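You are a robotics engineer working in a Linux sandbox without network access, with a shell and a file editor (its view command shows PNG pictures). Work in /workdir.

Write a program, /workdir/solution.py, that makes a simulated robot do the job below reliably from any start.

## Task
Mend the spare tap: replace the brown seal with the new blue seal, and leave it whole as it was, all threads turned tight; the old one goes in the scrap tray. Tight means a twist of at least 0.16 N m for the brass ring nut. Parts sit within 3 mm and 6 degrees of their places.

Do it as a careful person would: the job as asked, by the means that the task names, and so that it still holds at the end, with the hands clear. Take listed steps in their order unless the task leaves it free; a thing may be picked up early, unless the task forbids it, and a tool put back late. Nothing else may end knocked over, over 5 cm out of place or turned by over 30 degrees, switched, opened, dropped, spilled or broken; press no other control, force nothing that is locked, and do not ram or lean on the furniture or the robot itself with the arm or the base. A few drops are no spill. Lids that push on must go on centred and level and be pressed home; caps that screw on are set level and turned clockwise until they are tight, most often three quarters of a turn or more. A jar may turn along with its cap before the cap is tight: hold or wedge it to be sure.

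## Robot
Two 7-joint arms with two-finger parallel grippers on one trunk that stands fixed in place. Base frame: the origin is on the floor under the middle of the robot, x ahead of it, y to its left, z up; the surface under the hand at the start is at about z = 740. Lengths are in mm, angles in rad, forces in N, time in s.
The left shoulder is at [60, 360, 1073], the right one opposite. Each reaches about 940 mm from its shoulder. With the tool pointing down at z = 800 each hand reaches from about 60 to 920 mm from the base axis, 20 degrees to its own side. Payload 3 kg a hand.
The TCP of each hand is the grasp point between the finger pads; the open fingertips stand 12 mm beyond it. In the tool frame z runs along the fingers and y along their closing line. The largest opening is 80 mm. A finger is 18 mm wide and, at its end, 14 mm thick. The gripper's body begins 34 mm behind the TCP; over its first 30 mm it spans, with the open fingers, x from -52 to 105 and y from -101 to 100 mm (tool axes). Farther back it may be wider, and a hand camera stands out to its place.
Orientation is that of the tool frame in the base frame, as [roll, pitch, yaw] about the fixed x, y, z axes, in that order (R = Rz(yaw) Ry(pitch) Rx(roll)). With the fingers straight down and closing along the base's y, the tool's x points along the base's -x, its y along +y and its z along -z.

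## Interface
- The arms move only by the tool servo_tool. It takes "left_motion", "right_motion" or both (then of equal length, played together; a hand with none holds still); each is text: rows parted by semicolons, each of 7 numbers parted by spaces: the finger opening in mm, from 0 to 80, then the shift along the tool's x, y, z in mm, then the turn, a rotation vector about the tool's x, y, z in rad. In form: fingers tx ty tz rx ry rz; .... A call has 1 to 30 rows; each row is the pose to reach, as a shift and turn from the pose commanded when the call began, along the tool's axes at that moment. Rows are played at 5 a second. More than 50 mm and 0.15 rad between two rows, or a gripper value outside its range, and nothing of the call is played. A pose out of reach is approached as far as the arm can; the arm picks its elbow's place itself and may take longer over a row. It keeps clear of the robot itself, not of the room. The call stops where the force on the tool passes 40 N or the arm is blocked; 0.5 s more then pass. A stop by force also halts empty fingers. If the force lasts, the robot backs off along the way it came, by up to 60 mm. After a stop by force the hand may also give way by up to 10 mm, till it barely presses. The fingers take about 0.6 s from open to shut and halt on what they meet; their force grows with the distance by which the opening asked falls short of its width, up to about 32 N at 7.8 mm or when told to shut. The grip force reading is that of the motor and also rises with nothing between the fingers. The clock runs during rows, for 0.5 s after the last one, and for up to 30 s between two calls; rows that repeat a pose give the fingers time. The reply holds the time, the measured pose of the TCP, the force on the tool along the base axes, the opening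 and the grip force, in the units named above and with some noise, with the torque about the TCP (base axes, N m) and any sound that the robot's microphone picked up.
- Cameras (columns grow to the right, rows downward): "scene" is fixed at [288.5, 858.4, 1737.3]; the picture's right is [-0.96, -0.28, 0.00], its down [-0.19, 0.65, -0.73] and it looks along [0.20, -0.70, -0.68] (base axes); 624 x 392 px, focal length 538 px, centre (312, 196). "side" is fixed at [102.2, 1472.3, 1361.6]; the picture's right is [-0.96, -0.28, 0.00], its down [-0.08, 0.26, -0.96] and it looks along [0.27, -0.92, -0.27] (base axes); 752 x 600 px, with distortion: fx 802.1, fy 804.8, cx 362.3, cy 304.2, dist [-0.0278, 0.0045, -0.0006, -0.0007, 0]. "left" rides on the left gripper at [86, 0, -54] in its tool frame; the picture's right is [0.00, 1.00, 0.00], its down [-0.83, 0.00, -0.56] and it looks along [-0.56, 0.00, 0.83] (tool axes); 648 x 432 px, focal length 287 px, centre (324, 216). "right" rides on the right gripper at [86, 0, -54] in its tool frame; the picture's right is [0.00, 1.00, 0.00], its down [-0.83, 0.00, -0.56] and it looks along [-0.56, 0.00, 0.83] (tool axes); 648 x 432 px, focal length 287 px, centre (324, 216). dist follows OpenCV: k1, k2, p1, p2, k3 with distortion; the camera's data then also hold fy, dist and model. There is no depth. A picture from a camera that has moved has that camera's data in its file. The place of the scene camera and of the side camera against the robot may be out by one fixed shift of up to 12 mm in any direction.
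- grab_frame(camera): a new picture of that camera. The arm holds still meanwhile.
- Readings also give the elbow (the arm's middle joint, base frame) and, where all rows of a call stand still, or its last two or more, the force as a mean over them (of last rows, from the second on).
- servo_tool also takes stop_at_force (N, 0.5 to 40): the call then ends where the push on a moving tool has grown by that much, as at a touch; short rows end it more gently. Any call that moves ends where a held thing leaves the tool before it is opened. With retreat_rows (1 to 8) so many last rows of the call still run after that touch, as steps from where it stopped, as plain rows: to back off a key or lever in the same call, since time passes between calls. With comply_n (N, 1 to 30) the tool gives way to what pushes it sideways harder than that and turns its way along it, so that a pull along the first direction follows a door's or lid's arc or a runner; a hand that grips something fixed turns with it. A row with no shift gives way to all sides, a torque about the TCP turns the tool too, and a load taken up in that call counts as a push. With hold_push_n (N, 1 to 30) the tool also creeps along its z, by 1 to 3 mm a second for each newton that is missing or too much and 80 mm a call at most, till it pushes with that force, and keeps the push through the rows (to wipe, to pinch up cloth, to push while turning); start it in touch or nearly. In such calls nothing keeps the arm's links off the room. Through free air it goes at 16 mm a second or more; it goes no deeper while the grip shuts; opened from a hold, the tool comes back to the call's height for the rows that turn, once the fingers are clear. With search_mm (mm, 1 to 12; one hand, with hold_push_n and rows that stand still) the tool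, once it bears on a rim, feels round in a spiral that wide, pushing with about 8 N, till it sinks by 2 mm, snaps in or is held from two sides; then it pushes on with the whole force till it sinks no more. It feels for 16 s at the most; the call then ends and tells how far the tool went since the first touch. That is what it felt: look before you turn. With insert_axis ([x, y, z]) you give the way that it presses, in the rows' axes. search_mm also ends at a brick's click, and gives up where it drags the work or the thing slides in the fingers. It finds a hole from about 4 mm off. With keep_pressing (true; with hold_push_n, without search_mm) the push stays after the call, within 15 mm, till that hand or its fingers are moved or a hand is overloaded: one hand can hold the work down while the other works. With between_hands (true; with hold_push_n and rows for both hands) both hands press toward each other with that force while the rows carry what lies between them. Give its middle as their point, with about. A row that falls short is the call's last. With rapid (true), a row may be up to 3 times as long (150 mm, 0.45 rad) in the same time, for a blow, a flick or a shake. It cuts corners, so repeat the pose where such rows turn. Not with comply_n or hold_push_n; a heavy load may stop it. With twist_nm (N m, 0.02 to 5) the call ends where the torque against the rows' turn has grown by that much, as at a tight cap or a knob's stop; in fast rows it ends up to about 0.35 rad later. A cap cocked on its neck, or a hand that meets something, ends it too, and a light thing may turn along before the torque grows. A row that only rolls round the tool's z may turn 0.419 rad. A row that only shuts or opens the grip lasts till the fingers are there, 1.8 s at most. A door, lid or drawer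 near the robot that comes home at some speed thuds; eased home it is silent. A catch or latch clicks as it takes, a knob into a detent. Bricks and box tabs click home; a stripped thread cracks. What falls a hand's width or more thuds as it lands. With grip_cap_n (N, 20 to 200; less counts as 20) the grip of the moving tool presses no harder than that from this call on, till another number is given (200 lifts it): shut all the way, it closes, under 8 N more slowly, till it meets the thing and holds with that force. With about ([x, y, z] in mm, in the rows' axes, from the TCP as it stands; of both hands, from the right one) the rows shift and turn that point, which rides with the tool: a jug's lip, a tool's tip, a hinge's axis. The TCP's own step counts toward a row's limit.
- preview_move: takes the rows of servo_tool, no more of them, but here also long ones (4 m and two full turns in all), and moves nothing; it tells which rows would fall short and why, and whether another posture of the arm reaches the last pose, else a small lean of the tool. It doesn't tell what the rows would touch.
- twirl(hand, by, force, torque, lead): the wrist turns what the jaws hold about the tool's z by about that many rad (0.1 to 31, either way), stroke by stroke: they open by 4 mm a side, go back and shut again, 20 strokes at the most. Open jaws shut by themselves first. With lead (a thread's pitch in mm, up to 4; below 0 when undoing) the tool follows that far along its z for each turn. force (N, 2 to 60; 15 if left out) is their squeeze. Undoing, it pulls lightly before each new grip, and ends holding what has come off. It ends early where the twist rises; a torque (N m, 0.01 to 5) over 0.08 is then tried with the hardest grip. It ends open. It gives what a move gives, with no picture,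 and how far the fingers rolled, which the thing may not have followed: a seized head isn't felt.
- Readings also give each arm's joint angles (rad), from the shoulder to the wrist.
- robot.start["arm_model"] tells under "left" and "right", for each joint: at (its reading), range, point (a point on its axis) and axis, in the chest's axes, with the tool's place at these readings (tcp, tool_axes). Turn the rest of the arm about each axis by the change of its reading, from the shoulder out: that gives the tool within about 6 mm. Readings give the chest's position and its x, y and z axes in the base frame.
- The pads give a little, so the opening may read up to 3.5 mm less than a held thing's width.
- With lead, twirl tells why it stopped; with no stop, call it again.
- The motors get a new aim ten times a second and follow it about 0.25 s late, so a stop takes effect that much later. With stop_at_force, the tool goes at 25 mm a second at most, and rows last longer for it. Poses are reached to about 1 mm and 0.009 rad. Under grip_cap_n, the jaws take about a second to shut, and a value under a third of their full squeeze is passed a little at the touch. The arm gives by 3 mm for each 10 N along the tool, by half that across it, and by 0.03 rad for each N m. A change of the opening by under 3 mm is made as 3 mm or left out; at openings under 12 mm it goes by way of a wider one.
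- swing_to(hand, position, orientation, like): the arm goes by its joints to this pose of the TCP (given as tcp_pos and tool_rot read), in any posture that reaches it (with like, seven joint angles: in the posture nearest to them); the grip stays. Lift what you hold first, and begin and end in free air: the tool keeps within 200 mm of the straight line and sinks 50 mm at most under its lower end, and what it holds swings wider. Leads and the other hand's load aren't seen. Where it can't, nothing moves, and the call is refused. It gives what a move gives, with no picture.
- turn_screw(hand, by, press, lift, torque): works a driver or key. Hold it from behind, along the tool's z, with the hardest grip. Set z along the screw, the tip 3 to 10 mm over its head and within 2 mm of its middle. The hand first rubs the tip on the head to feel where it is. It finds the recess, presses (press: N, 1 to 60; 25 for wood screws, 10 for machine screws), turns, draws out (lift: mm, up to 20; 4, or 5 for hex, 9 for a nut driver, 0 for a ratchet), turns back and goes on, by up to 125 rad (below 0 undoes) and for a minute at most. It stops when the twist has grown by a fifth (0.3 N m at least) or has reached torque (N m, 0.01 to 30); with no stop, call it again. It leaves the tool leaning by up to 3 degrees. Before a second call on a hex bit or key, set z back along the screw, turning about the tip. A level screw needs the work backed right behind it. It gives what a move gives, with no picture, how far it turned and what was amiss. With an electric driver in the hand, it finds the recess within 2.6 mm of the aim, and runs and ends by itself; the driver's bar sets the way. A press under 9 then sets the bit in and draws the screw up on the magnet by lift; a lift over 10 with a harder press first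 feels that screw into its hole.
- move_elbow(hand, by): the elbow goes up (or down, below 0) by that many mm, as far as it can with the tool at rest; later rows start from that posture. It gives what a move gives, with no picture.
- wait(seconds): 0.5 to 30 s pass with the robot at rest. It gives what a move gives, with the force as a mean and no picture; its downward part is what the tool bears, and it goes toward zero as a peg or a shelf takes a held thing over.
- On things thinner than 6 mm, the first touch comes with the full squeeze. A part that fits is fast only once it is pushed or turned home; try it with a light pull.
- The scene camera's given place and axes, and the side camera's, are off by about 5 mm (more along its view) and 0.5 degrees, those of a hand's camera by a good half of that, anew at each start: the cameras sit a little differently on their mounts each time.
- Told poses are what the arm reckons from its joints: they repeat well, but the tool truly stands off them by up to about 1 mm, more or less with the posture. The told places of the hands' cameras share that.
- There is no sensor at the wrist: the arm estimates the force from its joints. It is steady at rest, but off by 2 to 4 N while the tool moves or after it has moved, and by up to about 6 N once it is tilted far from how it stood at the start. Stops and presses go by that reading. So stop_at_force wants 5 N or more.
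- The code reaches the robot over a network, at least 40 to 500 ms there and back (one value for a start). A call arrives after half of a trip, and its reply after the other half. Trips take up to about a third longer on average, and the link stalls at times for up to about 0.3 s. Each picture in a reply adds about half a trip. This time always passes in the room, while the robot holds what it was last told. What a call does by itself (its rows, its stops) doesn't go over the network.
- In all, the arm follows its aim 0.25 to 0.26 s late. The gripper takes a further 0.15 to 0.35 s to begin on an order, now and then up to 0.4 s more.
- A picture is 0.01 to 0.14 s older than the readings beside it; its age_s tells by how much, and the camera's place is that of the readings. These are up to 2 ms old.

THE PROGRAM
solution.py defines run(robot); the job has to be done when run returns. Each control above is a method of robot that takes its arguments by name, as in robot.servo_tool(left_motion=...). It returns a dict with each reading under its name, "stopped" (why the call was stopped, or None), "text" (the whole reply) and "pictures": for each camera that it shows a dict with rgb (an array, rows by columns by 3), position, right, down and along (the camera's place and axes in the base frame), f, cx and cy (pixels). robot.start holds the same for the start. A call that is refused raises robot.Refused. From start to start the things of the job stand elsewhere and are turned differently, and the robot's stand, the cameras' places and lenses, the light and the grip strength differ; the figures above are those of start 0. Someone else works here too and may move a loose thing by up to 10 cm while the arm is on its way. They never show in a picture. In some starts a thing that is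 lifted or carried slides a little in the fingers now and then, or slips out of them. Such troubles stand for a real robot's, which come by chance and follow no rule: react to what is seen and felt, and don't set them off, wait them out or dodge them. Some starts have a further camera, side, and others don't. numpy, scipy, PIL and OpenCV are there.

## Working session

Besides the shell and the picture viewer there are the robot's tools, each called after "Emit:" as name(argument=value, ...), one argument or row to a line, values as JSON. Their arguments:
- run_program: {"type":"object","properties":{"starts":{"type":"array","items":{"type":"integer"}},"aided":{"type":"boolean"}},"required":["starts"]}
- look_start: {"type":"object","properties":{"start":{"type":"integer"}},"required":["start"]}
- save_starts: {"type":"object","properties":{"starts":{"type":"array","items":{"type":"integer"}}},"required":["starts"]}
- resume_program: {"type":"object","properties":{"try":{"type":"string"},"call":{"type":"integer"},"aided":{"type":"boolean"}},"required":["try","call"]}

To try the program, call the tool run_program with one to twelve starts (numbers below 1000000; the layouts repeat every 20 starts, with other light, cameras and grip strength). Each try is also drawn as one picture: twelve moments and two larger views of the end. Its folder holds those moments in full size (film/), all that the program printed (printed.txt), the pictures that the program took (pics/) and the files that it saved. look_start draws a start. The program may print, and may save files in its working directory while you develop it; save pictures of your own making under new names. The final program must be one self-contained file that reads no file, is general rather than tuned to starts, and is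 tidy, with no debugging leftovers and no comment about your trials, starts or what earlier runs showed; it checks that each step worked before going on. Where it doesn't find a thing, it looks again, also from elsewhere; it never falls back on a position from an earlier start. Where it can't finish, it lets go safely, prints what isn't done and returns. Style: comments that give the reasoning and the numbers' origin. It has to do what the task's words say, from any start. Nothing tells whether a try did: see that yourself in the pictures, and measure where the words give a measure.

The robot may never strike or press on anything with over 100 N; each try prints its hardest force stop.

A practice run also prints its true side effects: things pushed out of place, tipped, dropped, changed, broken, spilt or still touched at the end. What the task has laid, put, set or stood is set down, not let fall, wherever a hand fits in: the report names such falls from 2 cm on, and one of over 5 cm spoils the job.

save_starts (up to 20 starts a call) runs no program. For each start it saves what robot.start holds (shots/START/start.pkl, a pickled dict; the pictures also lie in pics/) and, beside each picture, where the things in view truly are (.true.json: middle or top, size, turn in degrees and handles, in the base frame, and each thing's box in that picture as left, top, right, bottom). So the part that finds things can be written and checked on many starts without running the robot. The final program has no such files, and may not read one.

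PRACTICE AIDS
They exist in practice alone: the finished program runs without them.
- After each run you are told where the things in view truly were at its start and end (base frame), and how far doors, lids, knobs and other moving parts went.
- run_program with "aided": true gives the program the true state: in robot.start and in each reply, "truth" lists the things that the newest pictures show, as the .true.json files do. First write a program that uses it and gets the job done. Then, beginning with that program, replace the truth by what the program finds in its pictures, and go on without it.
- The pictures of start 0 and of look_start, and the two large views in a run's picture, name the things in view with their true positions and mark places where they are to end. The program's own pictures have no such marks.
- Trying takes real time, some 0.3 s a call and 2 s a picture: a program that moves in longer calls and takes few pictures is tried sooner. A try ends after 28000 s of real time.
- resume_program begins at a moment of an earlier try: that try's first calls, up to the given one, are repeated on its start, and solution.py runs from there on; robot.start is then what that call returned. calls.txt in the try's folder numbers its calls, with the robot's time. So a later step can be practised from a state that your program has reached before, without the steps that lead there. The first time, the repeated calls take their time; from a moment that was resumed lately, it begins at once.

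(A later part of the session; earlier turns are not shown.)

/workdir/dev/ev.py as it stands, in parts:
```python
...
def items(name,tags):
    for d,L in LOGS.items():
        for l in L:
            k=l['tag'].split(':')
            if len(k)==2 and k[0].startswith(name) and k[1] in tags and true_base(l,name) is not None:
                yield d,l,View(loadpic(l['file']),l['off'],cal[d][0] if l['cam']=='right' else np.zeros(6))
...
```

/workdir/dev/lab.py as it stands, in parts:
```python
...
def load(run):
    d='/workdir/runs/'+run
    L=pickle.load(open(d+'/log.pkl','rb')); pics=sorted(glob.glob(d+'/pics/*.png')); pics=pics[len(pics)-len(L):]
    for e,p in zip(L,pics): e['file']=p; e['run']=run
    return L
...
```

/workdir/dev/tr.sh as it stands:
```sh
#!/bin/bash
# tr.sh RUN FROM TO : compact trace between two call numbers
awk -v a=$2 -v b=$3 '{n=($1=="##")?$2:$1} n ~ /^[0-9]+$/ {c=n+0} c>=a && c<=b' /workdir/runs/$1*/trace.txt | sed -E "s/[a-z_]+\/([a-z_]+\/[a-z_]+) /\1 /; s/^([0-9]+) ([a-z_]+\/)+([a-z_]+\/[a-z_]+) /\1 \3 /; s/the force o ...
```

```bash
cd /workdir && cat dev/mk.py; ls dev; cat dev/spy.py 2>/dev/null
```

```text
# mk.py            -> final program;  mk.py spy -> with logging;  mk.py RUN STEPWORDS [LASTWORDS|experiment.py] -> resume build
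import sys,glob,pickle,os
src=''.join(open(f).read() for f in sorted(glob.glob('/workdir/src/*.py')))
a=sys.argv[1:]
if a: src+=open('/workdir/dev/spy.py').read()
if a and a[0].endswith('.py'):
    src+=open(a[0]).read()+'\n_run=lambda spy: experiment(Job(spy), spy)\n'
elif len(a)>1:
    st=pickle.load(open(glob.glob('/workdir/runs/'+a[0]+'*/states.pkl')[0],'rb'))
    n,(name,state)=[(n,s) for n,s in st.items() if a[1] in s[0]][0]
    last=None
    if len(a)>2 and a[2].endswith('.py'): src+=open(a[2]).read()
    elif len(a)>2: last=a[2]
    import base64,json
    d=glob.glob('/workdir/runs/'+a[0]+'*')[0]; L=pickle.load(open(d+'/log.pkl','rb')); pics=sorted(glob.glob(d+'/pics/*.png')); pics=pics[len(pics)-len(L):]
    ov=[]
    for e,p in zip(L,pics):
        if e['tag'].startswith('survey') and 'overview' in e['tag']:
            j=json.load(open(p[:-4]+'.json')); j=j['camera'] if isinstance(j.get('camera'),dict) else j
            ov.append((base64.b64encode(open(p,'rb').read()).decode(),{k:j[k] for k in ('f','cx','cy','position','right','down','along')}))
    q=pickle.load(open(glob.glob("/workdir/runs/"+os.environ.get("FROM",a[0])+"*")[0]+"/q.pkl","rb"))
    state=dict(state,overviews=ov,joints={'left':[0.168,-0.26,0.134,2.361,0.04,1.04,0.278],'right':[0.199,0.002,0.077,2.021,0.0,1.117,0.274]})
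    if os.environ.get('CALL'):
        n=int(os.environ['CALL']); state['lostnow']=os.environ['LOST']
    src+='RESUME = %r\n'%((n,name,state,last),); print('call',n,name)
import os
if os.environ.get('DROPS'): src+='DROPS = %s\n'%os.environ['DROPS']
compile(src,'solution.py','exec'); open('/workdir/solution.py','w').write(src)
an.py
b_vision_old.py
base.py
cal.pkl
cam.py
data.py
e1.py
e10.py
e11.py
e12.py
e13.py
e14.py
e15.py
e16.py
e2.py
e20.py
e21.py
e22.py
e23.py
e24.py
e25.py
e26.py
e27.py
e28.py
e29.py
e3.py
e4.py
e5.py
e6.py
e7.py
e8.py
e9.py
ev.py
f1.py
f2.py
f3.py
g1.py
h1.py
h2.py
h3.py
h4.py
h5.py
h6.py
h7.py
hist.py
kin.py
lab.py
lib.py
ls.py
mk.py
mont.py
p1.py
pic.py
shapes.py
spy.py
sub.py
tr.sh
v0.py
x1.py
x10.py
x2.py
x3.py
x4.py
x5.py
x6.py
x7.py
x8.py
x9.py


# ======================= development wrapper (not part of the program) =======================
import sys as _sys, pickle as _pickle, inspect as _inspect, traceback as _tb, re as _re
np.set_printoptions(precision=1, suppress=True, linewidth=200)
_run, _Job = run, Job
_S = dict(n=0, truth={}, log=[], job=None, t=0, states={})
_NAMES = {'handle': 'chrome handle', 'dome': 'dome cover', 'ring nut': 'ring nut', 'slip ring': 'slip ring', 'spout': 'swivel spout', 'brown seal': 'brown seal', 'blue seal': 'blue seal'}
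def _true(name):
    t = [v for k, v in _S['truth'].items() if _NAMES[name] in k]
    if not t: return None
    t = t[0]; c = np.array(t['centre'], float)
    b = c - {'handle': 37.2, 'spout': 78.2}.get(name, 0) * toward(t['yaw']) - UP * {'handle': 18.3, 'spout': 41, 'dome': 12, 'ring nut': 8.5}.get(name, 4)
    if name == 'spout': b = c - leaning(t['yaw'], t['tilt']) @ [78, 0, 41.5]
    return b, t['tilt'], t['yaw']
def _stack():
    f = _sys._getframe(2); out = []
    while f:
        n = f.f_code.co_name
        if n not in ('call', 'play', 'go', 'run', 'attempt', '<listcomp>', '<genexpr>', '<module>', 'f', '_resume') and f.f_code.co_filename == _stack.__code__.co_filename: out.append(n)
        f = f.f_back
    return '/'.join(out[::-1])
class _Spy:
    def __init__(s, robot, trace): s.r, s.trace, s.start, s.Refused = robot, trace, robot.start, robot.Refused
    def __getattr__(s, tool):
        def f(**kw):
            where = _stack(); job = _S['job']; drop = False
            if tool == 'servo_tool' and DROPS:
                side = 'left' if 'left_motion' in kw else 'right'; h = getattr(job, side)
                rng = _S.setdefault('rng', np.random.default_rng(int(sum(s.start['right_tcp_pos']) * 10 + np.asarray(s.start['pictures']['right']['rgb']).sum() % 1000 if 'pictures' in s.start and s.start['pictures'] else 0)))
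                if h.load and where.endswith(('rise', 'travel')) and _S.get('drops', {}).get(h.load[0].name, 0) < 2 and 'put_aside' not in where and 'turn_up' not in where and rng.random() < DROPS * (2 if where.endswith('rise') else 1):
                    rows = kw[side + '_motion'].split('; '); rows = rows[:rng.integers(len(rows)) + 1]; last = rows[-1].split(' ', 1)[1]
                    kw = {side + '_motion': '; '.join(rows + ['%.1f %s' % (min(max(h.gap + 6, 56 if h.load[0] in SEALS else 0), 80), last)] * 4)}; drop = True
                    _S.setdefault('drops', {})[h.load[0].name] = _S.get('drops', {}).get(h.load[0].name, 0) + 1
            r = getattr(s.r, tool)(**kw); _S['n'] += 1
            if drop: r = dict(r, stopped='the held thing left the tool'); print('  DROP @%d' % _S['n'], h.load[0].name, '/'.join(where.split('/')[-3:]), np.round(np.array(r[side + '_tcp_pos']) - job.tap))
            t = r.get('truth') or []
            if isinstance(t, dict): t = t.get('things', t)
            now = {x['name']: x for x in t}
            if tool == 'grab_frame':
                _S['truth'].update(now); h = getattr(job, kw['camera'], None)
                _S['log'].append(dict(n=_S['n'], tag=where, cam=kw['camera'], truth=now, at=h and h.at, axes=h and h.axes, gap=h and h.gap, mount=h and h.mount, shift=h.shift if h and h.shifts else None, tap=job.tap, load=h and h.load and (h.load[0].name, tuple(h.held))))
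                print(_S['n'], where, 'PIC', kw['camera'], file=s.trace)
            elif 'left_tcp_pos' in r:
                side = kw.get('hand') or ('left' if 'left_motion' in kw else 'right'); _S['t'] = r['time']; _S.setdefault('q', []).append((_S['n'], side, r[side + '_joint angles'], r[side + '_elbow'], r[side + '_tcp_pos'], r[side + '_tool_rot']))
                ex = [x for x in r['text'].split('\n') if x and not x.startswith(('left', 'right', 'chest', 'time', 'stopped', 'stops so', 'hardest press'))]
                opts = {k: v for k, v in kw.items() if not k.endswith('motion') and k != 'hand'}
                a = Rotation.from_matrix(Rotation.from_euler('xyz', r[side + '_tool_rot']).as_matrix() @ FINGERS_DOWN).as_euler('ZXY', degrees=True)
                print(_S['n'], where, side[0], 't%.0f' % r['time'], np.array(r[side + '_tcp_pos']) - (job.tap if job.tap is not None else 0), a, 'F', np.array(r[side + '_force']), 'Tz', r[side + '_torque'][2], 'gap', r[side + '_finger_gap'], 'E%d,%d,%d' % tuple(r[side + '_elbow']), opts or '', _re.sub(r'stopped in row (\d+) \(\w+ hand\): ', r'r\1 ', r['stopped'] or '')[:70], ex or '', file=s.trace)
            s.trace.flush()
            return r
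        return f
class Job(_Job):
    def __init__(s, robot):
        _S['job'] = s; _Job.__init__(s, robot)
    def attempt(s, name, step):
        _S['states'][_S['n']] = (name, _dump(s))
        print('##', _S['n'], name, file=_S['trace'])
        return _Job.attempt(s, name, step)
def _dump(s):
    hands = {h.side: dict(aim=h.aim.tolist(), angles=h.angles.tolist(), opening=float(h.opening), shift=h.shift.tolist() if h.shifts else None, mount=h.mount.tolist()) for h in (s.left, s.right)}
    P = lambda p: p and (p.base.tolist(), p.frame.tolist(), float(p.score))
    return dict(hands=hands, tap=None if s.tap is None else s.tap.tolist(), peg=P(s.peg), home={k: P(v) for k, v in s.home.items()}, where={k: P(v) for k, v in s.where.items()}, lost=sorted(s.lost), spots=[x.tolist() for x in s.spots], clearing=None if s.clearing is None else s.clearing.tolist(), tray=None if s.tray is None else s.tray.tolist())
def _load(s, d):
    P = lambda p: p and Pose(np.array(p[0]), np.array(p[1]), p[2])
    s.tap = np.array(d['tap']); s.peg = P(d['peg']); s.home = {k: P(v) for k, v in d['home'].items()}; s.where = {k: P(v) for k, v in d['where'].items()}; s.lost = set(d['lost']); s.spots = [np.array(x) for x in d['spots']]
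    s.clearing = np.array(d.get('clearing') or at_height(s.tap + [*CLEARING[0], 0], TABLE)); s.tray = d.get('tray') and np.array(d['tray'])
    for h in (s.left, s.right):
        e = d['hands'][h.side]; h.aim, h.angles, h.opening, h.mount = np.array(e['aim']), np.array(e['angles']), e['opening'], np.array(e['mount']); h.shifts = [np.array(e['shift'])] * 5 if e['shift'] else []
    import base64
    for data, j in d.get('overviews', []):
        s.overviews.append(View(dict(j, rgb=cv2.imdecode(np.frombuffer(base64.b64decode(data), np.uint8), 1)[:, :, ::-1]), s.right.shift, s.right.mount))
    for h in (s.left, s.right):
        h.robot.start = dict(h.robot.start); h.robot.start[h.side + '_joint angles'] = d['joints'][h.side]
        if 'lostnow' in d:
            h.angles[0] = 72; h.adopt(); h.opening = min(h.gap, 80); s.lost.add(d['lostnow'])
_check = Hand.check_load
def _cl(h):
    before = h.held; n = _S['n']; _check(h); t = _true(h.load[0].name); A = level(h.angles[0]); p = h.held
    print('     load', h.load[0].name, 'moved', A.T @ (p.base - before.base), 'axis', np.degrees(A.T @ p.axis)[:2], 'head %.1f score %.2f base z %.1f' % (p.heading, p.score, p.base[2]), ('ERR %s true tilt %s yaw %s' % (A.T @ (p.base - t[0]), t[1], t[2])) if t and n != _S['n'] else '', file=_S['trace'])
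_cl.__name__ = 'check_load'; Hand.check_load = _cl
_loc = _Job.locate
def _lo(job, part):
    was = part.name in job.lost; p = _loc(job, part)
    if was:
        t = [v for k, v in _S['truth'].items() if _NAMES[part.name] in k]; t = t[0] if t else dict(centre=[0, 0, 0], tilt=-1, yaw=0)
        c = p.at(*{'handle': [37.2, 0, 18.3], 'spout': [78, 0, 41.5]}.get(part.name, [0, 0, part.face[1] / 2]))
        print('  @%d %s at %s err %s lean %.0f/%d head %.0f/%d score %.2f' % (_S['n'], part.name, np.round(p.base - job.tap), c - t['centre'], p.lean, t['tilt'], p.heading, t['yaw'], p.score))
    return p
_lo.__name__ = 'locate'; _Job.locate = _lo
class _Tee:
    def __init__(s, *f): s.f = f
    def write(s, x):
        for f in s.f: f.write(x)
    def flush(s): pass
RESUME = None
DROPS = 0
def run(robot):
    out = _sys.stdout; _S['trace'] = tr = open('trace.txt', 'w'); _sys.stdout = _Tee(out, tr)
    try:
        spy = _Spy(robot, tr)
        if RESUME is None: _run(spy)
        else: _resume(spy)
    except Exception: _tb.print_exc(file=_sys.stdout)
    finally:
        print('t=%.0f calls=%d' % (_S['t'], _S['n'])); _sys.stdout = out; tr.close(); _pickle.dump(_S['log'], open('log.pkl', 'wb')); _pickle.dump(_S.get('q'), open('q.pkl', 'wb')); _pickle.dump(_S['states'], open('states.pkl', 'wb'))
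def _resume(spy):
    n, name, state, last = RESUME; _S['n'] = n
    job = Job(spy); _load(job, state)
    if 'experiment' in globals(): return experiment(job, spy)
    steps = job.steps(); names = [s[0] for s in steps]
    for s in steps[names.index(name):names.index(last) + 1 if last else None]:
        if not job.attempt(*s): print('FAILED', s[0]); break
```

```bash
cd /workdir && cat > dev/tru.py <<'E'
import sys,pickle,glob,numpy as np
d=glob.glob('/workdir/runs/'+sys.argv[1]+'*')[0]
L=pickle.load(open(d+'/log.pkl','rb'))
a,b=int(sys.argv[2]),int(sys.argv[3]); key=sys.argv[4]
for e in L:
    if a<=e['n']<=b:
        for k,v in e['truth'].items():
            if key in k: print(e['n'],e['tag'][-40:],k,np.round(np.array(v['centre'])-(e['tap'] if e['tap'] is not None else 0),1),'tilt',v['tilt'],'yaw',v['yaw'])
E
python dev/tru.py 080_start45 0 400 'ring nut' | sed -n '1,3p;$p'; python dev/tru.py 080_start45 240 280 'ring nut'; python dev/tru.py 080_start45 240 280 'slip'; echo; grep -h "tighten" runs/080_start*/trace.txt runs/079_start*/trace.txt | cut -c1-250; sed -n '256,259p' runs/080_start45/calls.txt | cut -c1-400
```

```text
52 take_off/park/lay/_cl/check_load/view brass ring nut [-3.00e-01  6.00e-01  8.52e+02] tilt 0 yaw -90.0
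102 take_off/park/lay/_cl/check_load/view brass ring nut [-150.3 -169.4  937. ] tilt 0 yaw -105.0
114 take_off/park/lay/_cl/check_load/view brass ring nut [-149.3 -169.4  748. ] tilt 0 yaw -105.0
304 te/look_on_bench/sightings/overview/view brass ring nut [-3.00e-01  6.00e-01  8.52e+02] tilt 0 yaw -47.0
243 put_on/inspect/view brass ring nut [-149.3 -169.4  748. ] tilt 0 yaw -105.0
246 put_on/fetch/pick_up/view brass ring nut [-149.3 -169.4  748. ] tilt 0 yaw -105.0
252 put_on/thread_on/_cl/check_load/view brass ring nut [-3.00e-01 -4.00e-01  9.33e+02] tilt 3 yaw -47.0
265 te/look_on_bench/sightings/overview/view brass ring nut [-3.00e-01  6.00e-01  8.52e+02] tilt 0 yaw -47.0
268 te/look_on_bench/sightings/overview/view brass ring nut [-3.00e-01  6.00e-01  8.52e+02] tilt 0 yaw -47.0
271 te/look_on_bench/sightings/overview/view brass ring nut [-3.00e-01  6.00e-01  8.52e+02] tilt 0 yaw -47.0
274 te/look_on_bench/sightings/overview/view brass ring nut [-3.00e-01  6.00e-01  8.52e+02] tilt 0 yaw -47.0
277 te/look_on_bench/sightings/overview/view brass ring nut [-3.00e-01  6.00e-01  8.52e+02] tilt 0 yaw -47.0
280 te/look_on_bench/sightings/overview/view brass ring nut [-3.00e-01  6.00e-01  8.52e+02] tilt 0 yaw -47.0
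243 put_on/inspect/view slip ring [-3.0e-01  6.0e-01  8.4e+02] tilt 2 yaw -86.0
246 put_on/fetch/pick_up/view slip ring [-3.0e-01  6.0e-01  8.4e+02] tilt 2 yaw -86.0
252 put_on/thread_on/_cl/check_load/view slip ring [-3.0e-01  6.0e-01  8.4e+02] tilt 2 yaw -86.0
265 te/look_on_bench/sightings/overview/view slip ring [-3.0e-01  6.0e-01  8.4e+02] tilt 0 yaw 166.0
268 te/look_on_bench/sightings/overview/view slip ring [-3.0e-01  6.0e-01  8.4e+02] tilt 0 yaw 166.0
271 te/look_on_bench/sightings/overview/view slip ring [-3.0e-01  6.0e-01  8.4e+02] tilt 0 yaw 166.0
274 te/look_on_bench/sightings/overview/view slip ring [-3.0e-01  6.0e-01  8.4e+02] tilt 0 yaw 166.0
277 te/look_on_bench/sightings/overview/view slip ring [-3.0e-01  6.0e-01  8.4e+02] tilt 0 yaw 166.0
280 te/look_on_bench/sightings/overview/view slip ring [-3.0e-01  6.0e-01  8.4e+02] tilt 0 yaw 166.0

248 put_on/tighten r t618 [  0.1   0.1 863.7] [10.7  0.1  0.4] F [1.1 1.  0.1] Tz -0.08 gap 74.2 E299,-268,1275 {'by': 25, 'force': 20, 'torque': 0.3, 'lead': 1.5} the twist at the wrist rose to the torque asked for ['fingers rolled: 18.78', 'strokes
256 put_on/tighten r t627 [-14.    8.4 870.7] [-32.3  -0.5  -3.7] F [ 0.3 -0.6 -0.7] Tz 0.06 gap 73.2 E275,-242,1289 {'by': 25, 'force': 20, 'torque': 0.3, 'lead': 1.5}  ['fingers rolled: 19.74', 'strokes: 8']
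257 put_on/tighten r t631 [-27.9  17.6 869.3] [-32.2  -0.6  -3.1] F [-6.1  1.8 -0.6] Tz 0.06 gap 16.5 E270,-241,1293 {'by': 25, 'force': 20, 'torque': 0.3, 'lead': 1.5} the grip shut on nothing ['fingers rolled: 0.0', 'strokes: 0']
258 put_on/tighten r t634 [-28.5  18.3 871. ] [-32.2  -0.4  -3.5] F [-1.8  1.9 -0.3] Tz 0.06 gap 0.0 E268,-240,1295 {'by': 25, 'force': 20, 'torque': 0.3, 'lead': 1.5} the jaws are shut, and hold nothing ['fingers rolled: 0.0', 'strokes: 0']
259 put_on/tighten r t636 [-28.6  18.3 871. ] [-32.3  -0.4  -3.6] F [-0.2  0.8 -0.2] Tz 0.07 gap 0.0 E268,-240,1295 {'by': 25, 'force': 20, 'torque': 0.3, 'lead': 1.5} the jaws are shut, and hold nothing ['fingers rolled: 0.0', 'strokes: 0']
316 put_on/tighten r t802 [ -0.6  -0.4 859.1] [ 4.5  0.2 -1. ] F [0.6 1.  0.3] Tz 0.13 gap 74.9 E299,-272,1277 {'by': 25, 'force': 20, 'torque': 0.3, 'lead': 1.5} the twist at the wrist rose to the torque asked for ['fingers rolled: 18.78', 'strokes:
248 put_on/tighten r t532 [  0.    0.3 861.5] [10.7  0.6 -0.2] F [ 1.2  0.  -1.7] Tz 0.01 gap 74.2 E301,-273,1276 {'by': 25, 'force': 20, 'torque': 0.3, 'lead': 1.5} the twist at the wrist rose to the torque asked for ['fingers rolled: 18.78', 'strok
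252 put_on/tighten r t558 [ -0.8  -0.  858.7] [ 5.3 -0.4 -0.6] F [-0.5 -2.3  1.8] Tz -0.04 gap 74.3 E327,-244,1220 {'by': 25, 'force': 20, 'torque': 0.3, 'lead': 1.5} the twist at the wrist rose to the torque asked for ['fingers rolled: 19.076', 'str
249 put_on/tighten r t647 [  0.3   0.  859.5] [17.7 -0.4  0.6] F [-1.7  1.3  0.5] Tz 0.13 gap 73.6 E303,-275,1272 {'by': 25, 'force': 20, 'torque': 0.3, 'lead': 1.5} the twist at the wrist rose to the torque asked for ['fingers rolled: 18.78', 'strok
250 put_on/tighten r t519 [ -0.8   0.5 861. ] [-105.6   -0.1   -0.1] F [-1.1 -0.7 -0.1] Tz 0.13 gap 73.8 E278,-219,1270 {'by': 25, 'force': 20, 'torque': 0.3, 'lead': 1.5}  ['fingers rolled: 20.071', 'strokes: 7']
251 put_on/tighten r t547 [ -0.5   0.4 860.4] [-46.2  -0.    0. ] F [ 0.4  0.9 -0.7] Tz 0.06 gap 73.4 E289,-246,1276 {'by': 25, 'force': 20, 'torque': 0.3, 'lead': 1.5} the twist at the wrist rose to the torque asked for ['fingers rolled: 2.374', 'st
315 put_on/tighten r t674 [ -0.4   0.2 859.3] [13.5  0.7  0. ] F [-0.1  0.7 -0.6] Tz 0.06 gap 74.8 E301,-274,1274 {'by': 25, 'force': 20, 'torque': 0.3, 'lead': 1.5} the twist at the wrist rose to the torque asked for ['fingers rolled: 18.78', 'strok
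333 put_on/tighten r t745 [  0.5  -0.1 860.8] [ 5.5 -0.2 -0.9] F [ 1.5 -2.1 -0.3] Tz -0.08 gap 75.0 E298,-269,1277 {'by': 25, 'force': 20, 'torque': 0.3, 'lead': 1.5} the twist at the wrist rose to the torque asked for ['fingers rolled: 18.972', 'str
248 put_on/tighten r t530 [ -0.2   0.  855.9] [17.4  0.5  0.1] F [-0.6  2.5 -0.9] Tz 0.24 gap 73.6 E313,-234,1236 {'by': 25, 'force': 20, 'torque': 0.3, 'lead': 1.5} the twist at the wrist rose to the torque asked for ['fingers rolled: 18.884', 'stro
248 put_on/tighten r t617 [  0.3   0.2 860.1] [17.7 -0.6  0.1] F [-2.5  1.7  2.8] Tz -0.12 gap 74.6 E308,-257,1259 {'by': 25, 'force': 20, 'torque': 0.3, 'lead': 1.5} the twist at the wrist rose to the torque asked for ['fingers rolled: 18.605', 'str
247 put_on/tighten r t542 [ -0.3  -0.  860.3] [ 5.9 -1.   0.3] F [ 1.1 -0.3 -0.7] Tz 0.11 gap 73.4 E292,-305,1296 {'by': 25, 'force': 20, 'torque': 0.3, 'lead': 1.5} the twist at the wrist rose to the torque asked for ['fingers rolled: 18.745', 'stro
245 put_on/tighten r t535 [  0.1   0.2 859.4] [3.8 0.  0. ] F [-0.1  0.1  1.1] Tz 0.08 gap 74.4 E308,-228,1239 {'by': 25, 'force': 20, 'torque': 0.3, 'lead': 1.5} the twist at the wrist rose to the torque asked for ['fingers rolled: 19.076', 'strokes
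249 put_on/tighten r t613 [ -0.4  -0.4 862.5] [-86.6   0.4   0.1] F [ 1.4 -0.6 -0.8] Tz 0.29 gap 74.0 E315,-216,1219 {'by': 25, 'force': 20, 'torque': 0.3, 'lead': 1.5}  ['fingers rolled: 19.722', 'strokes: 7']
250 put_on/tighten r t640 [ -0.2  -0.3 862. ] [-27.8   0.    0. ] F [ 1.   0.4 -0.9] Tz 0.31 gap 73.6 E324,-236,1219 {'by': 25, 'force': 20, 'torque': 0.3, 'lead': 1.5} the twist at the wrist rose to the torque asked for ['fingers rolled: 2.356', 'st
254 put_on/tighten r t552 [ -0.7   0.2 859.1] [12.1 -0.3  0. ] F [ 0.2  0.1 -0.5] Tz 0.05 gap 74.4 E320,-309,1263 {'by': 25, 'force': 20, 'torque': 0.3, 'lead': 1.5} the twist at the wrist rose to the torque asked for ['fingers rolled: 18.78', 'strok
256 627.4 s twirl
257 631.3 s twirl
258 633.6 s twirl
259 636.0 s twirl
```

```bash
cd /workdir && cat dev/pic.py; python dev/pic.py 080_start45 243 252 265
```

```text
# pic.py RUN N : file name of the picture taken at call N
import pickle,glob,sys
def files(run):
    d=glob.glob('/workdir/runs/'+run+'*')[0] if not run.endswith('/') else '/workdir/runs/'+run
    L=pickle.load(open(d+'/log.pkl','rb')); pics=sorted(glob.glob(d+'/pics/*.png')); pics=pics[len(pics)-len(L):]
    return {e['n']:p for e,p in zip(L,pics)}
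if __name__=='__main__':
    f=files(sys.argv[1]); print(' '.join(f[int(n)] for n in sys.argv[2:]))
/workdir/runs/080_start45/pics/284_right.png /workdir/runs/080_start45/pics/294_right.png /workdir/runs/080_start45/pics/308_right.png
```

```bash
cd /workdir && cat runs/080_start51/printed.txt | cut -c1-200; dev/tr.sh 080_start51 140 235 190
```

```text
Trying to put the brown seal in the scrap tray: the brown seal slipped out of the fingers.
  @193 blue seal at [-188.   52.  752.] err [ 0.4 -0.3  0. ] lean 0/0 head 0/-93 score 0.81
Trying to put on the blue seal: the blue seal slipped out of the fingers.
  @211 blue seal at [ 12.   2. 852.] err [0.  0.2 0.3] lean 21/20 head -1/148 score 0.76
Trying to put on the blue seal: the blue seal slipped out of the fingers.
Trying to put on the blue seal: the right hand cannot reach its goal.
  @246 blue seal at [  90. -110.  740.] err [ 0.5 -0.2  0. ] lean 0/180 head -0/-59 score 0.80
Trying to put on the blue seal: the fingers met something on their way to the blue seal.
  @266 blue seal at [  90. -110.  740.] err [ 0.4 -0.5  0. ] lean 0/180 head 0/-59 score 0.83
Trying to put on the blue seal: the blue seal slipped out of the fingers.
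  @284 blue seal at [ -0.   0. 850.] err [-0.3 -0.8  0.4] lean 20/161 head -2/-57 score 0.73
Trying to put on the blue seal: the blue seal slipped out of the fingers.
Trying to put on the blue seal: the blue seal is not to be seen.
Trying to put on the blue seal: the blue seal is not to be seen.
Not done: put on the blue seal; put on the spout; put on the slip ring; put on the ring nut; put on the dome; put on the handle; swing the spout back; swing the lever back.
t=602 calls=314
140 look_down/view PIC left
141 clear_away/travel l t274 [-256.1 580.6 1080.7] [-0. 0.3 20.1] F [-0.1 -0.8 -1.2] gap 80.0 E87,364,1398 
142 clear_away/travel r t275 [-130.1 -280. 979.8] [30.3 0.1 -0.2] F [0.3 1.4 0.9] gap 44.7 E180,-395,1374 
143 lift_old_seal/travel l t278 [-30.1 116.7 999.5] [105.2 0.3 44.8] F [0.9 1.6 -0.1] gap 76.0 E279,245,1286 
144 lift_old_seal/travel l t280 [-1.7 4.6 930.7] [105.2 -0.2 59.9] F [0.8 2.7 -0.5] gap 76.0 E328,200,1168 
145 lift_old_seal/travel l t281 [-1.5 4.2 820.3] [105.1 -0.2 60. ] F [0.5 1.8 0.5] gap 76.0 E338,189,1088 
146 grasp/feel l t283 [-1.4 4.7 806.2] [105.2 -0.2 60. ] F [0.6 1.2 -0.2] gap 76.0 E337,187,1078 {f8} 
147 grasp/fingers l t285 [-1.7 4.6 805.9] [105.2 -0.2 60. ] F [0. 0.5 -0.6] gap 49.6 E337,187,1078 
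148 scrap_old_seal/lift_old_seal l t287 [-1.7 5. 847.3] [105.2 -0.1 60. ] F [-0.2 1.1 -1.7] gap 38.6 E338,193,1112 r8 the held thing left the tool; the commanded pose is now the measure 
149 lift_old_seal/fingers l t288 [-1.7 5. 847.3] [105.2 -0. 60. ] F [0.4 3. -0.6] gap 38.6 E338,193,1112 
Trying to put the brown seal in the scrap tray: the brown seal slipped out of the fingers.
150 let_go/fingers l t290 [-1.7 5. 847.3] [105.2 -0. 60. ] F [0.3 1.8 -1.9] gap 75.6 E338,193,1112 
151 let_go/rise l t292 [-1.8 5.5 944.6] [105.1 -0. 59.9] F [-0.6 0.8 -1.2] gap 75.6 E326,202,1176 
152 clear_away/travel r t293 [-129.9 -280.1 979.9] [30.3 0.1 -0.2] F [-0.1 0.4 0.6] gap 44.7 E180,-395,1374 
153 look_down/travel l t295 [-49.3 249.5 989.7] [105.2 -0.1 22.2] F [-0.1 1.3 -1.4] gap 75.6 E245,269,1326 
154 look_down/view PIC left
155 clear_away/travel l t298 [-256.8 579.9 1079.3] [-0.1 -0. 19.7] F [-0.3 0.3 -0.9] gap 75.6 E84,371,1397 
156 look_round/travel r t302 [-7.9 2. 944.6] [-11.4 0.3 3.4] F [-1.5 -0.1 0.3] gap 77.7 E301,-330,1291 
157 look_round/view PIC right
158 look_round/travel r t306 [0.4 -7.2 945. ] [98.6 -0.1 2.9] F [-0.5 0.7 -1. ] gap 77.7 E309,-367,1283 
159 look_round/view PIC right
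160 clear_away/rise r t313 [0.2 -6.2 945.7] [98.6 -0.1 3. ] F [-0.5 1.3 -1.2] gap 77.7 E309,-365,1285 
161 clear_away/travel r t315 [-129.3 -280.1 979.6] [30.2 -0. -0.1] F [-0.6 0.6 -0.3] gap 77.7 E180,-401,1374 
162 lift_old_seal/travel l t319 [-31. 115.7 1000.1] [104.9 0.1 44.8] F [-0.5 0.4 0.1] gap 75.6 E271,232,1287 
163 lift_old_seal/travel l t320 [-0.6 4.7 930.6] [105.1 -0.2 60.1] F [0.6 0.9 -1.4] gap 75.6 E321,189,1169 
164 lift_old_seal/travel l t322 [-0.6 4.4 822.1] [105.1 -0.2 60.2] F [0.6 1.5 0. ] gap 75.6 E331,179,1091 
165 grasp/feel l t324 [-0.1 5.1 806.1] [105.2 -0.2 60.1] F [-0.9 1.7 0. ] gap 75.6 E332,178,1078 {f8} 
166 grasp/fingers l t325 [-1.1 4.5 805.8] [105.2 -0.1 60.2] F [-0.6 -1.1 0.2] gap 49.4 E332,178,1078 
167 scrap_old_seal/lift_old_seal l t328 [-1. 5.6 876.8] [105.2 -0.2 60.2] F [2.2 1.8 -1. ] gap 49.4 E330,186,1135 
168 scrap_old_seal/lift_old_seal l t329 [-3.1 12.4 877.1] [105.2 -0.2 60.2] F [-0.1 1.1 -1.7] gap 49.4 E328,188,1144 
169 lift_old_seal/feel l t331 [-3. 12.4 869.4] [105.2 -0.2 60.2] F [0.8 1.6 -0.9] gap 49.4 E329,186,1140 {f5} r6 TOUCH 
170 lift_old_seal/fingers l t333 [-3. 12.4 869.4] [105.2 -0.2 60.2] F [0.5 1.8 -1.2] gap 60.5 E329,186,1140 
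171 lift_old_seal/travel l t334 [-2. 9. 864.3] [105.2 -0.2 60.2] F [0.8 2. -0.7] gap 60.5 E329,184,1132 
172 grasp/feel l t335 [-1.9 8.8 849.5] [105.2 -0.2 60.2] F [0.7 1.9 -0.4] gap 60.5 E329,183,1120 {f8} 
173 grasp/fingers l t337 [-1.9 8.8 849.4] [105.2 -0.2 60.2] F [0.6 1.9 -0.3] gap 49.6 E329,183,1120 
174 scrap_old_seal/lift_old_seal l t339 [-1.3 8.1 862.3] [105.2 -0.1 60. ] F [-2.1 6.8 -3.7] gap 49.6 E329,184,1130 
175 lift_old_seal/rise l t340 [-1.4 5.7 944.8] [105.1 -0. 60.1] F [0.6 0.8 -0.8] gap 22.9 E318,189,1179 
176 carry/travel l t342 [65.9 213.2 872. ] [104.9 -0.1 18. ] F [0.7 -1.4 -0.3] gap 22.9 E340,214,1156 
177 scrap_old_seal/view PIC left
 load brown seal moved [0. 0. 0.] axis [-0. 0.1] head 104.9 score 0.00 base z 854.0 
178 carry/travel l t344 [66.4 213.6 787. ] [104.9 -0.1 18.1] F [1.4 1. -0.1] gap 22.9 E350,214,1103 
179 lower/feel l t346 [66.2 213.2 759. ] [104.9 -0.1 18.1] F [0.2 -0.7 -0.4] gap 22.9 E353,216,1079 {f6} 
180 release/fingers l t348 [66.3 213.2 759.1] [104.9 -0.1 18.1] F [0.3 -0.6 -0.3] gap 55.9 E353,216,1079 
181 release/rise l t350 [65.7 213.5 944.6] [105. -0.1 18. ] F [1.2 0.3 -0.6] gap 55.9 E332,218,1185 
182 scrap_old_seal/view PIC left
## 182 put on the blue seal
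183 clear_away/travel l t354 [-256.4 579.3 1078.9] [-0.2 0. 19.8] F [0.9 -1.3 -1. ] gap 55.9 E85,381,1398 
184 swing/rise r t355 [-129.5 -280.2 1004.6] [30.3 -0. 0. ] F [0.5 0. -1.2] gap 77.7 E170,-395,1378 
185 overview/swing r t357 [-135.7 -280. 1083.7] [0.2 0. 26.1] F [0.1 1.2 0.9] gap 77.7 E230,-380,1350 {'position': [599.3072744688797, -480.13325341082776, 1083.6775286466266], 'orientation'
186 swing/travel r t358 [-136.7 -279.7 1084.1] [-0.3 -0. 26.1] F [0.4 1. 1.3] gap 77.7 E231,-380,1350 
187 overview/view PIC right
188 look_down/travel r t361 [-187.8 54.1 989.5] [103.8 -0. 22.4] F [0.1 -0.4 0.3] gap 77.7 E166,-308,1376 
189 look_down/view PIC right
190 look_round/travel r t365 [-235.4 52.7 919. ] [-2.1 -0. 3.4] F [-1.3 0.3 -0.2] gap 77.7 E159,-316,1380 
191 look_round/view PIC right
192 look_round/travel r t370 [-171.7 4.7 919.2] [108.5 0. 3.1] F [-0.7 0.4 -1.5] gap 77.7 E191,-328,1370 
193 look_round/view PIC right
 @193 blue seal at [-188. 52. 752.] err [0.4 -0.3 0. ] lean 0/0 head 0/-93 score 0.81
194 hover/rise r t372 [-171.7 5.3 944.6] [108.3 0. 3.2] F [-0.3 0.4 -0.4] gap 69.7 E177,-330,1375 
195 hover/travel r t374 [-187.5 52.2 944.7] [29.8 -0.2 -0.3] F [0.3 1.1 -0.2] gap 69.7 E174,-319,1375 
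196 pick_up/travel r t376 [-187.6 52.1 816.4] [30.1 -0.1 -0.1] F [-0.8 0.2 0.6] gap 69.7 E252,-299,1330 
197 pick_up/view PIC right
198 pick_up/travel r t377 [-187. 52.3 790.3] [30. -0.1 -0.1] F [-1.1 0.4 0.6] gap 69.7 E267,-293,1316 
199 grasp/feel r t379 [-187.3 52.2 765.7] [30. -0.1 -0.1] F [-0.6 0.9 0.7] gap 69.7 E281,-289,1302 {f8} 
200 grasp/fingers r t382 [-187.5 52. 767.1] [30. -0.2 -0.1] F [-1.7 0.4 4. ] gap 22.3 E280,-288,1303 
201 pick_up/rise r t384 [-187.3 51.6 944.5] [30. -0.1 0. ] F [0. 0. -1.5] gap 22.3 E175,-319,1376 
202 put_on_new_seal/travel r t388 [-0.1 -0.5 944.4] [-89.8 0.1 0. ] F [0. -0.2 -1.6] gap 22.3 E290,-291,1294 
203 carry/travel r t389 [-0. -1.2 902.5] [-89.8 0.2 0. ] F [-0.7 0.2 0.8] gap 22.3 E302,-287,1280 
204 lower/feel r t391 [-0. -1.4 883.8] [-89.8 -0.4 0.2] F [-1.1 1.3 0.2] gap 12.6 E308,-286,1271 {f6} r7 the held thing left the tool; the commanded pose is now the measure 
205 feel/fingers r t392 [-0. -1.3 883.8] [-89.8 -0.3 0.2] F [-0.9 1.4 0.5] gap 7.8 E308,-286,1271 
Trying to put on the blue seal: the blue seal slipped out of the fingers.
206 let_go/fingers r t393 [0.1 -1.4 883.8] [-89.8 -0.3 0.2] F [-1. 1.3 0.6] gap 75.6 E308,-286,1271 
207 let_go/rise r t395 [-0.1 -1.1 944.6] [-89.8 -0.3 0.2] F [0.3 0.3 -1.1] gap 75.6 E291,-291,1294 
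208 look_round/travel r t399 [-6.5 -2.3 944.2] [18.4 0.1 3. ] F [0. -0.3 -0.6] gap 75.6 E300,-325,1291 
209 look_round/view PIC right
210 look_round/travel r t403 [-0.6 1.8 939. ] [104.5 -0.3 6.9] F [-0.6 0.7 -1. ] gap 75.6 E305,-340,1288 
211 look_round/view PIC right
 @211 blue seal at [12. 2. 852.] err [0. 0.2 0.3] lean 21/20 head -1/148 score 0.76
212 hover/rise r t413 [-0.6 1.5 945.3] [104.2 -0.3 6.9] F [-0.2 -0.3 -1. ] gap 69.5 E304,-341,1290 
213 hover/travel r t416 [13.6 2.3 945.5] [6.9 -0.1 0.1] F [-0.8 1.1 -0.4] gap 69.5 E307,-318,1282 
214 draw_off/travel r t418 [13.6 2.9 875.8] [7.4 0. 0. ] F [-0.6 0.8 -0.4] gap 69.5 E325,-315,1258 
215 grasp/feel r t420 [12.8 2.3 855.1] [7.4 -0.1 0.1] F [-0.4 -0.7 -0.8] gap 69.5 E331,-314,1249 {f8} 
216 grasp/fingers r t422 [13.3 2.7 855.3] [7.4 -0.1 0. ] F [-0.3 -0.4 -0.3] gap 49.6 E330,-312,1248 
217 draw_off/rise r t423 [13.7 2.3 945.5] [7.5 0.2 0. ] F [-0.7 0.2 -1.8] gap 22.5 E306,-317,1283 r5 the held thing left the tool; the commanded pose is now the measure 
218 rise/fingers r t423 [13.8 2.2 945.3] [7.5 0.2 0.1] F [0.8 -0.4 -2.5] gap 0.0 E306,-317,1283 r1 the held thing left the tool; the commanded pose is now the measure ['heard: thud']
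219 rise/fingers r t425 [13.7 2.2 945.1] [7.5 0.2 0.1] F [0.8 -0.4 -2.4] gap 0.0 E306,-317,1283 
Trying to put on the blue seal: the blue seal slipped out of the fingers.
220 let_go/fingers r t427 [13.7 2.2 945.1] [7.5 0.1 0.1] F [0.8 -0.4 -2.4] gap 76.4 E306,-317,1283 
221 look_round/travel r t429 [-5.3 4.2 944.2] [-41.6 0.1 3.2] F [-1.3 -0.4 -0.4] gap 76.4 E295,-305,1293 
222 look_round/view PIC right
223 look_round/travel r t433 [-3.3 -6.5 944.5] [68.4 -0.2 3.2] F [-0.7 -0.2 -0.5] gap 76.4 E301,-336,1291 
224 look_round/view PIC right
225 swing/rise r t443 [-2.4 -6.3 1004.5] [68.2 -0.1 3.2] F [0.1 0.5 -0.8] gap 76.4 E289,-335,1304 
226 overview/swing r t445 [-136.1 -280.6 1083.6] [-0.2 -0. 25.8] F [-1.3 0.2 -0.8] gap 76.4 E230,-380,1350 {'position': [599.3072744688797, -480.13325341082776, 1083.6775286466266], 'orienta
227 swing/travel r t446 [-136.1 -279.9 1083.6] [-0. 0. 26.] F [-1.1 0. -0.9] gap 76.4 E230,-380,1350 
228 overview/view PIC right
229 look_down/travel r t449 [22.8 -124.7 990.2] [83. 0.5 21.9] F [-1.2 0.4 -0.1] gap 76.4 E307,-332,1284 
230 look_down/view PIC right
231 look_round/travel r t452 [68.1 -77.5 960.2] [30.5 0.1 14.7] F [-0.4 -0.1 0.3] gap 76.4 E379,-314,1124 
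232 look_round/travel r t453 [64.4 -83.5 959.3] [24.7 -1.1 13.9] F [0. -0.2 0.6] gap 76.4 E368,-316,1171 
Trying to put on the blue seal: the right hand cannot reach its goal.
233 look_round/travel r t454 [-7.1 1.2 943.8] [-11.7 0.1 3.2] F [-1.6 0.2 -0.7] gap 76.4 E292,-293,1292 
234 look_round/view PIC right
235 look_round/travel r t459 [1.6 -6.4 944.1] [98.6 -0.2 3. ] F [0.5 -0.1 -0.2] gap 76.4 E299,-327,1293 
```

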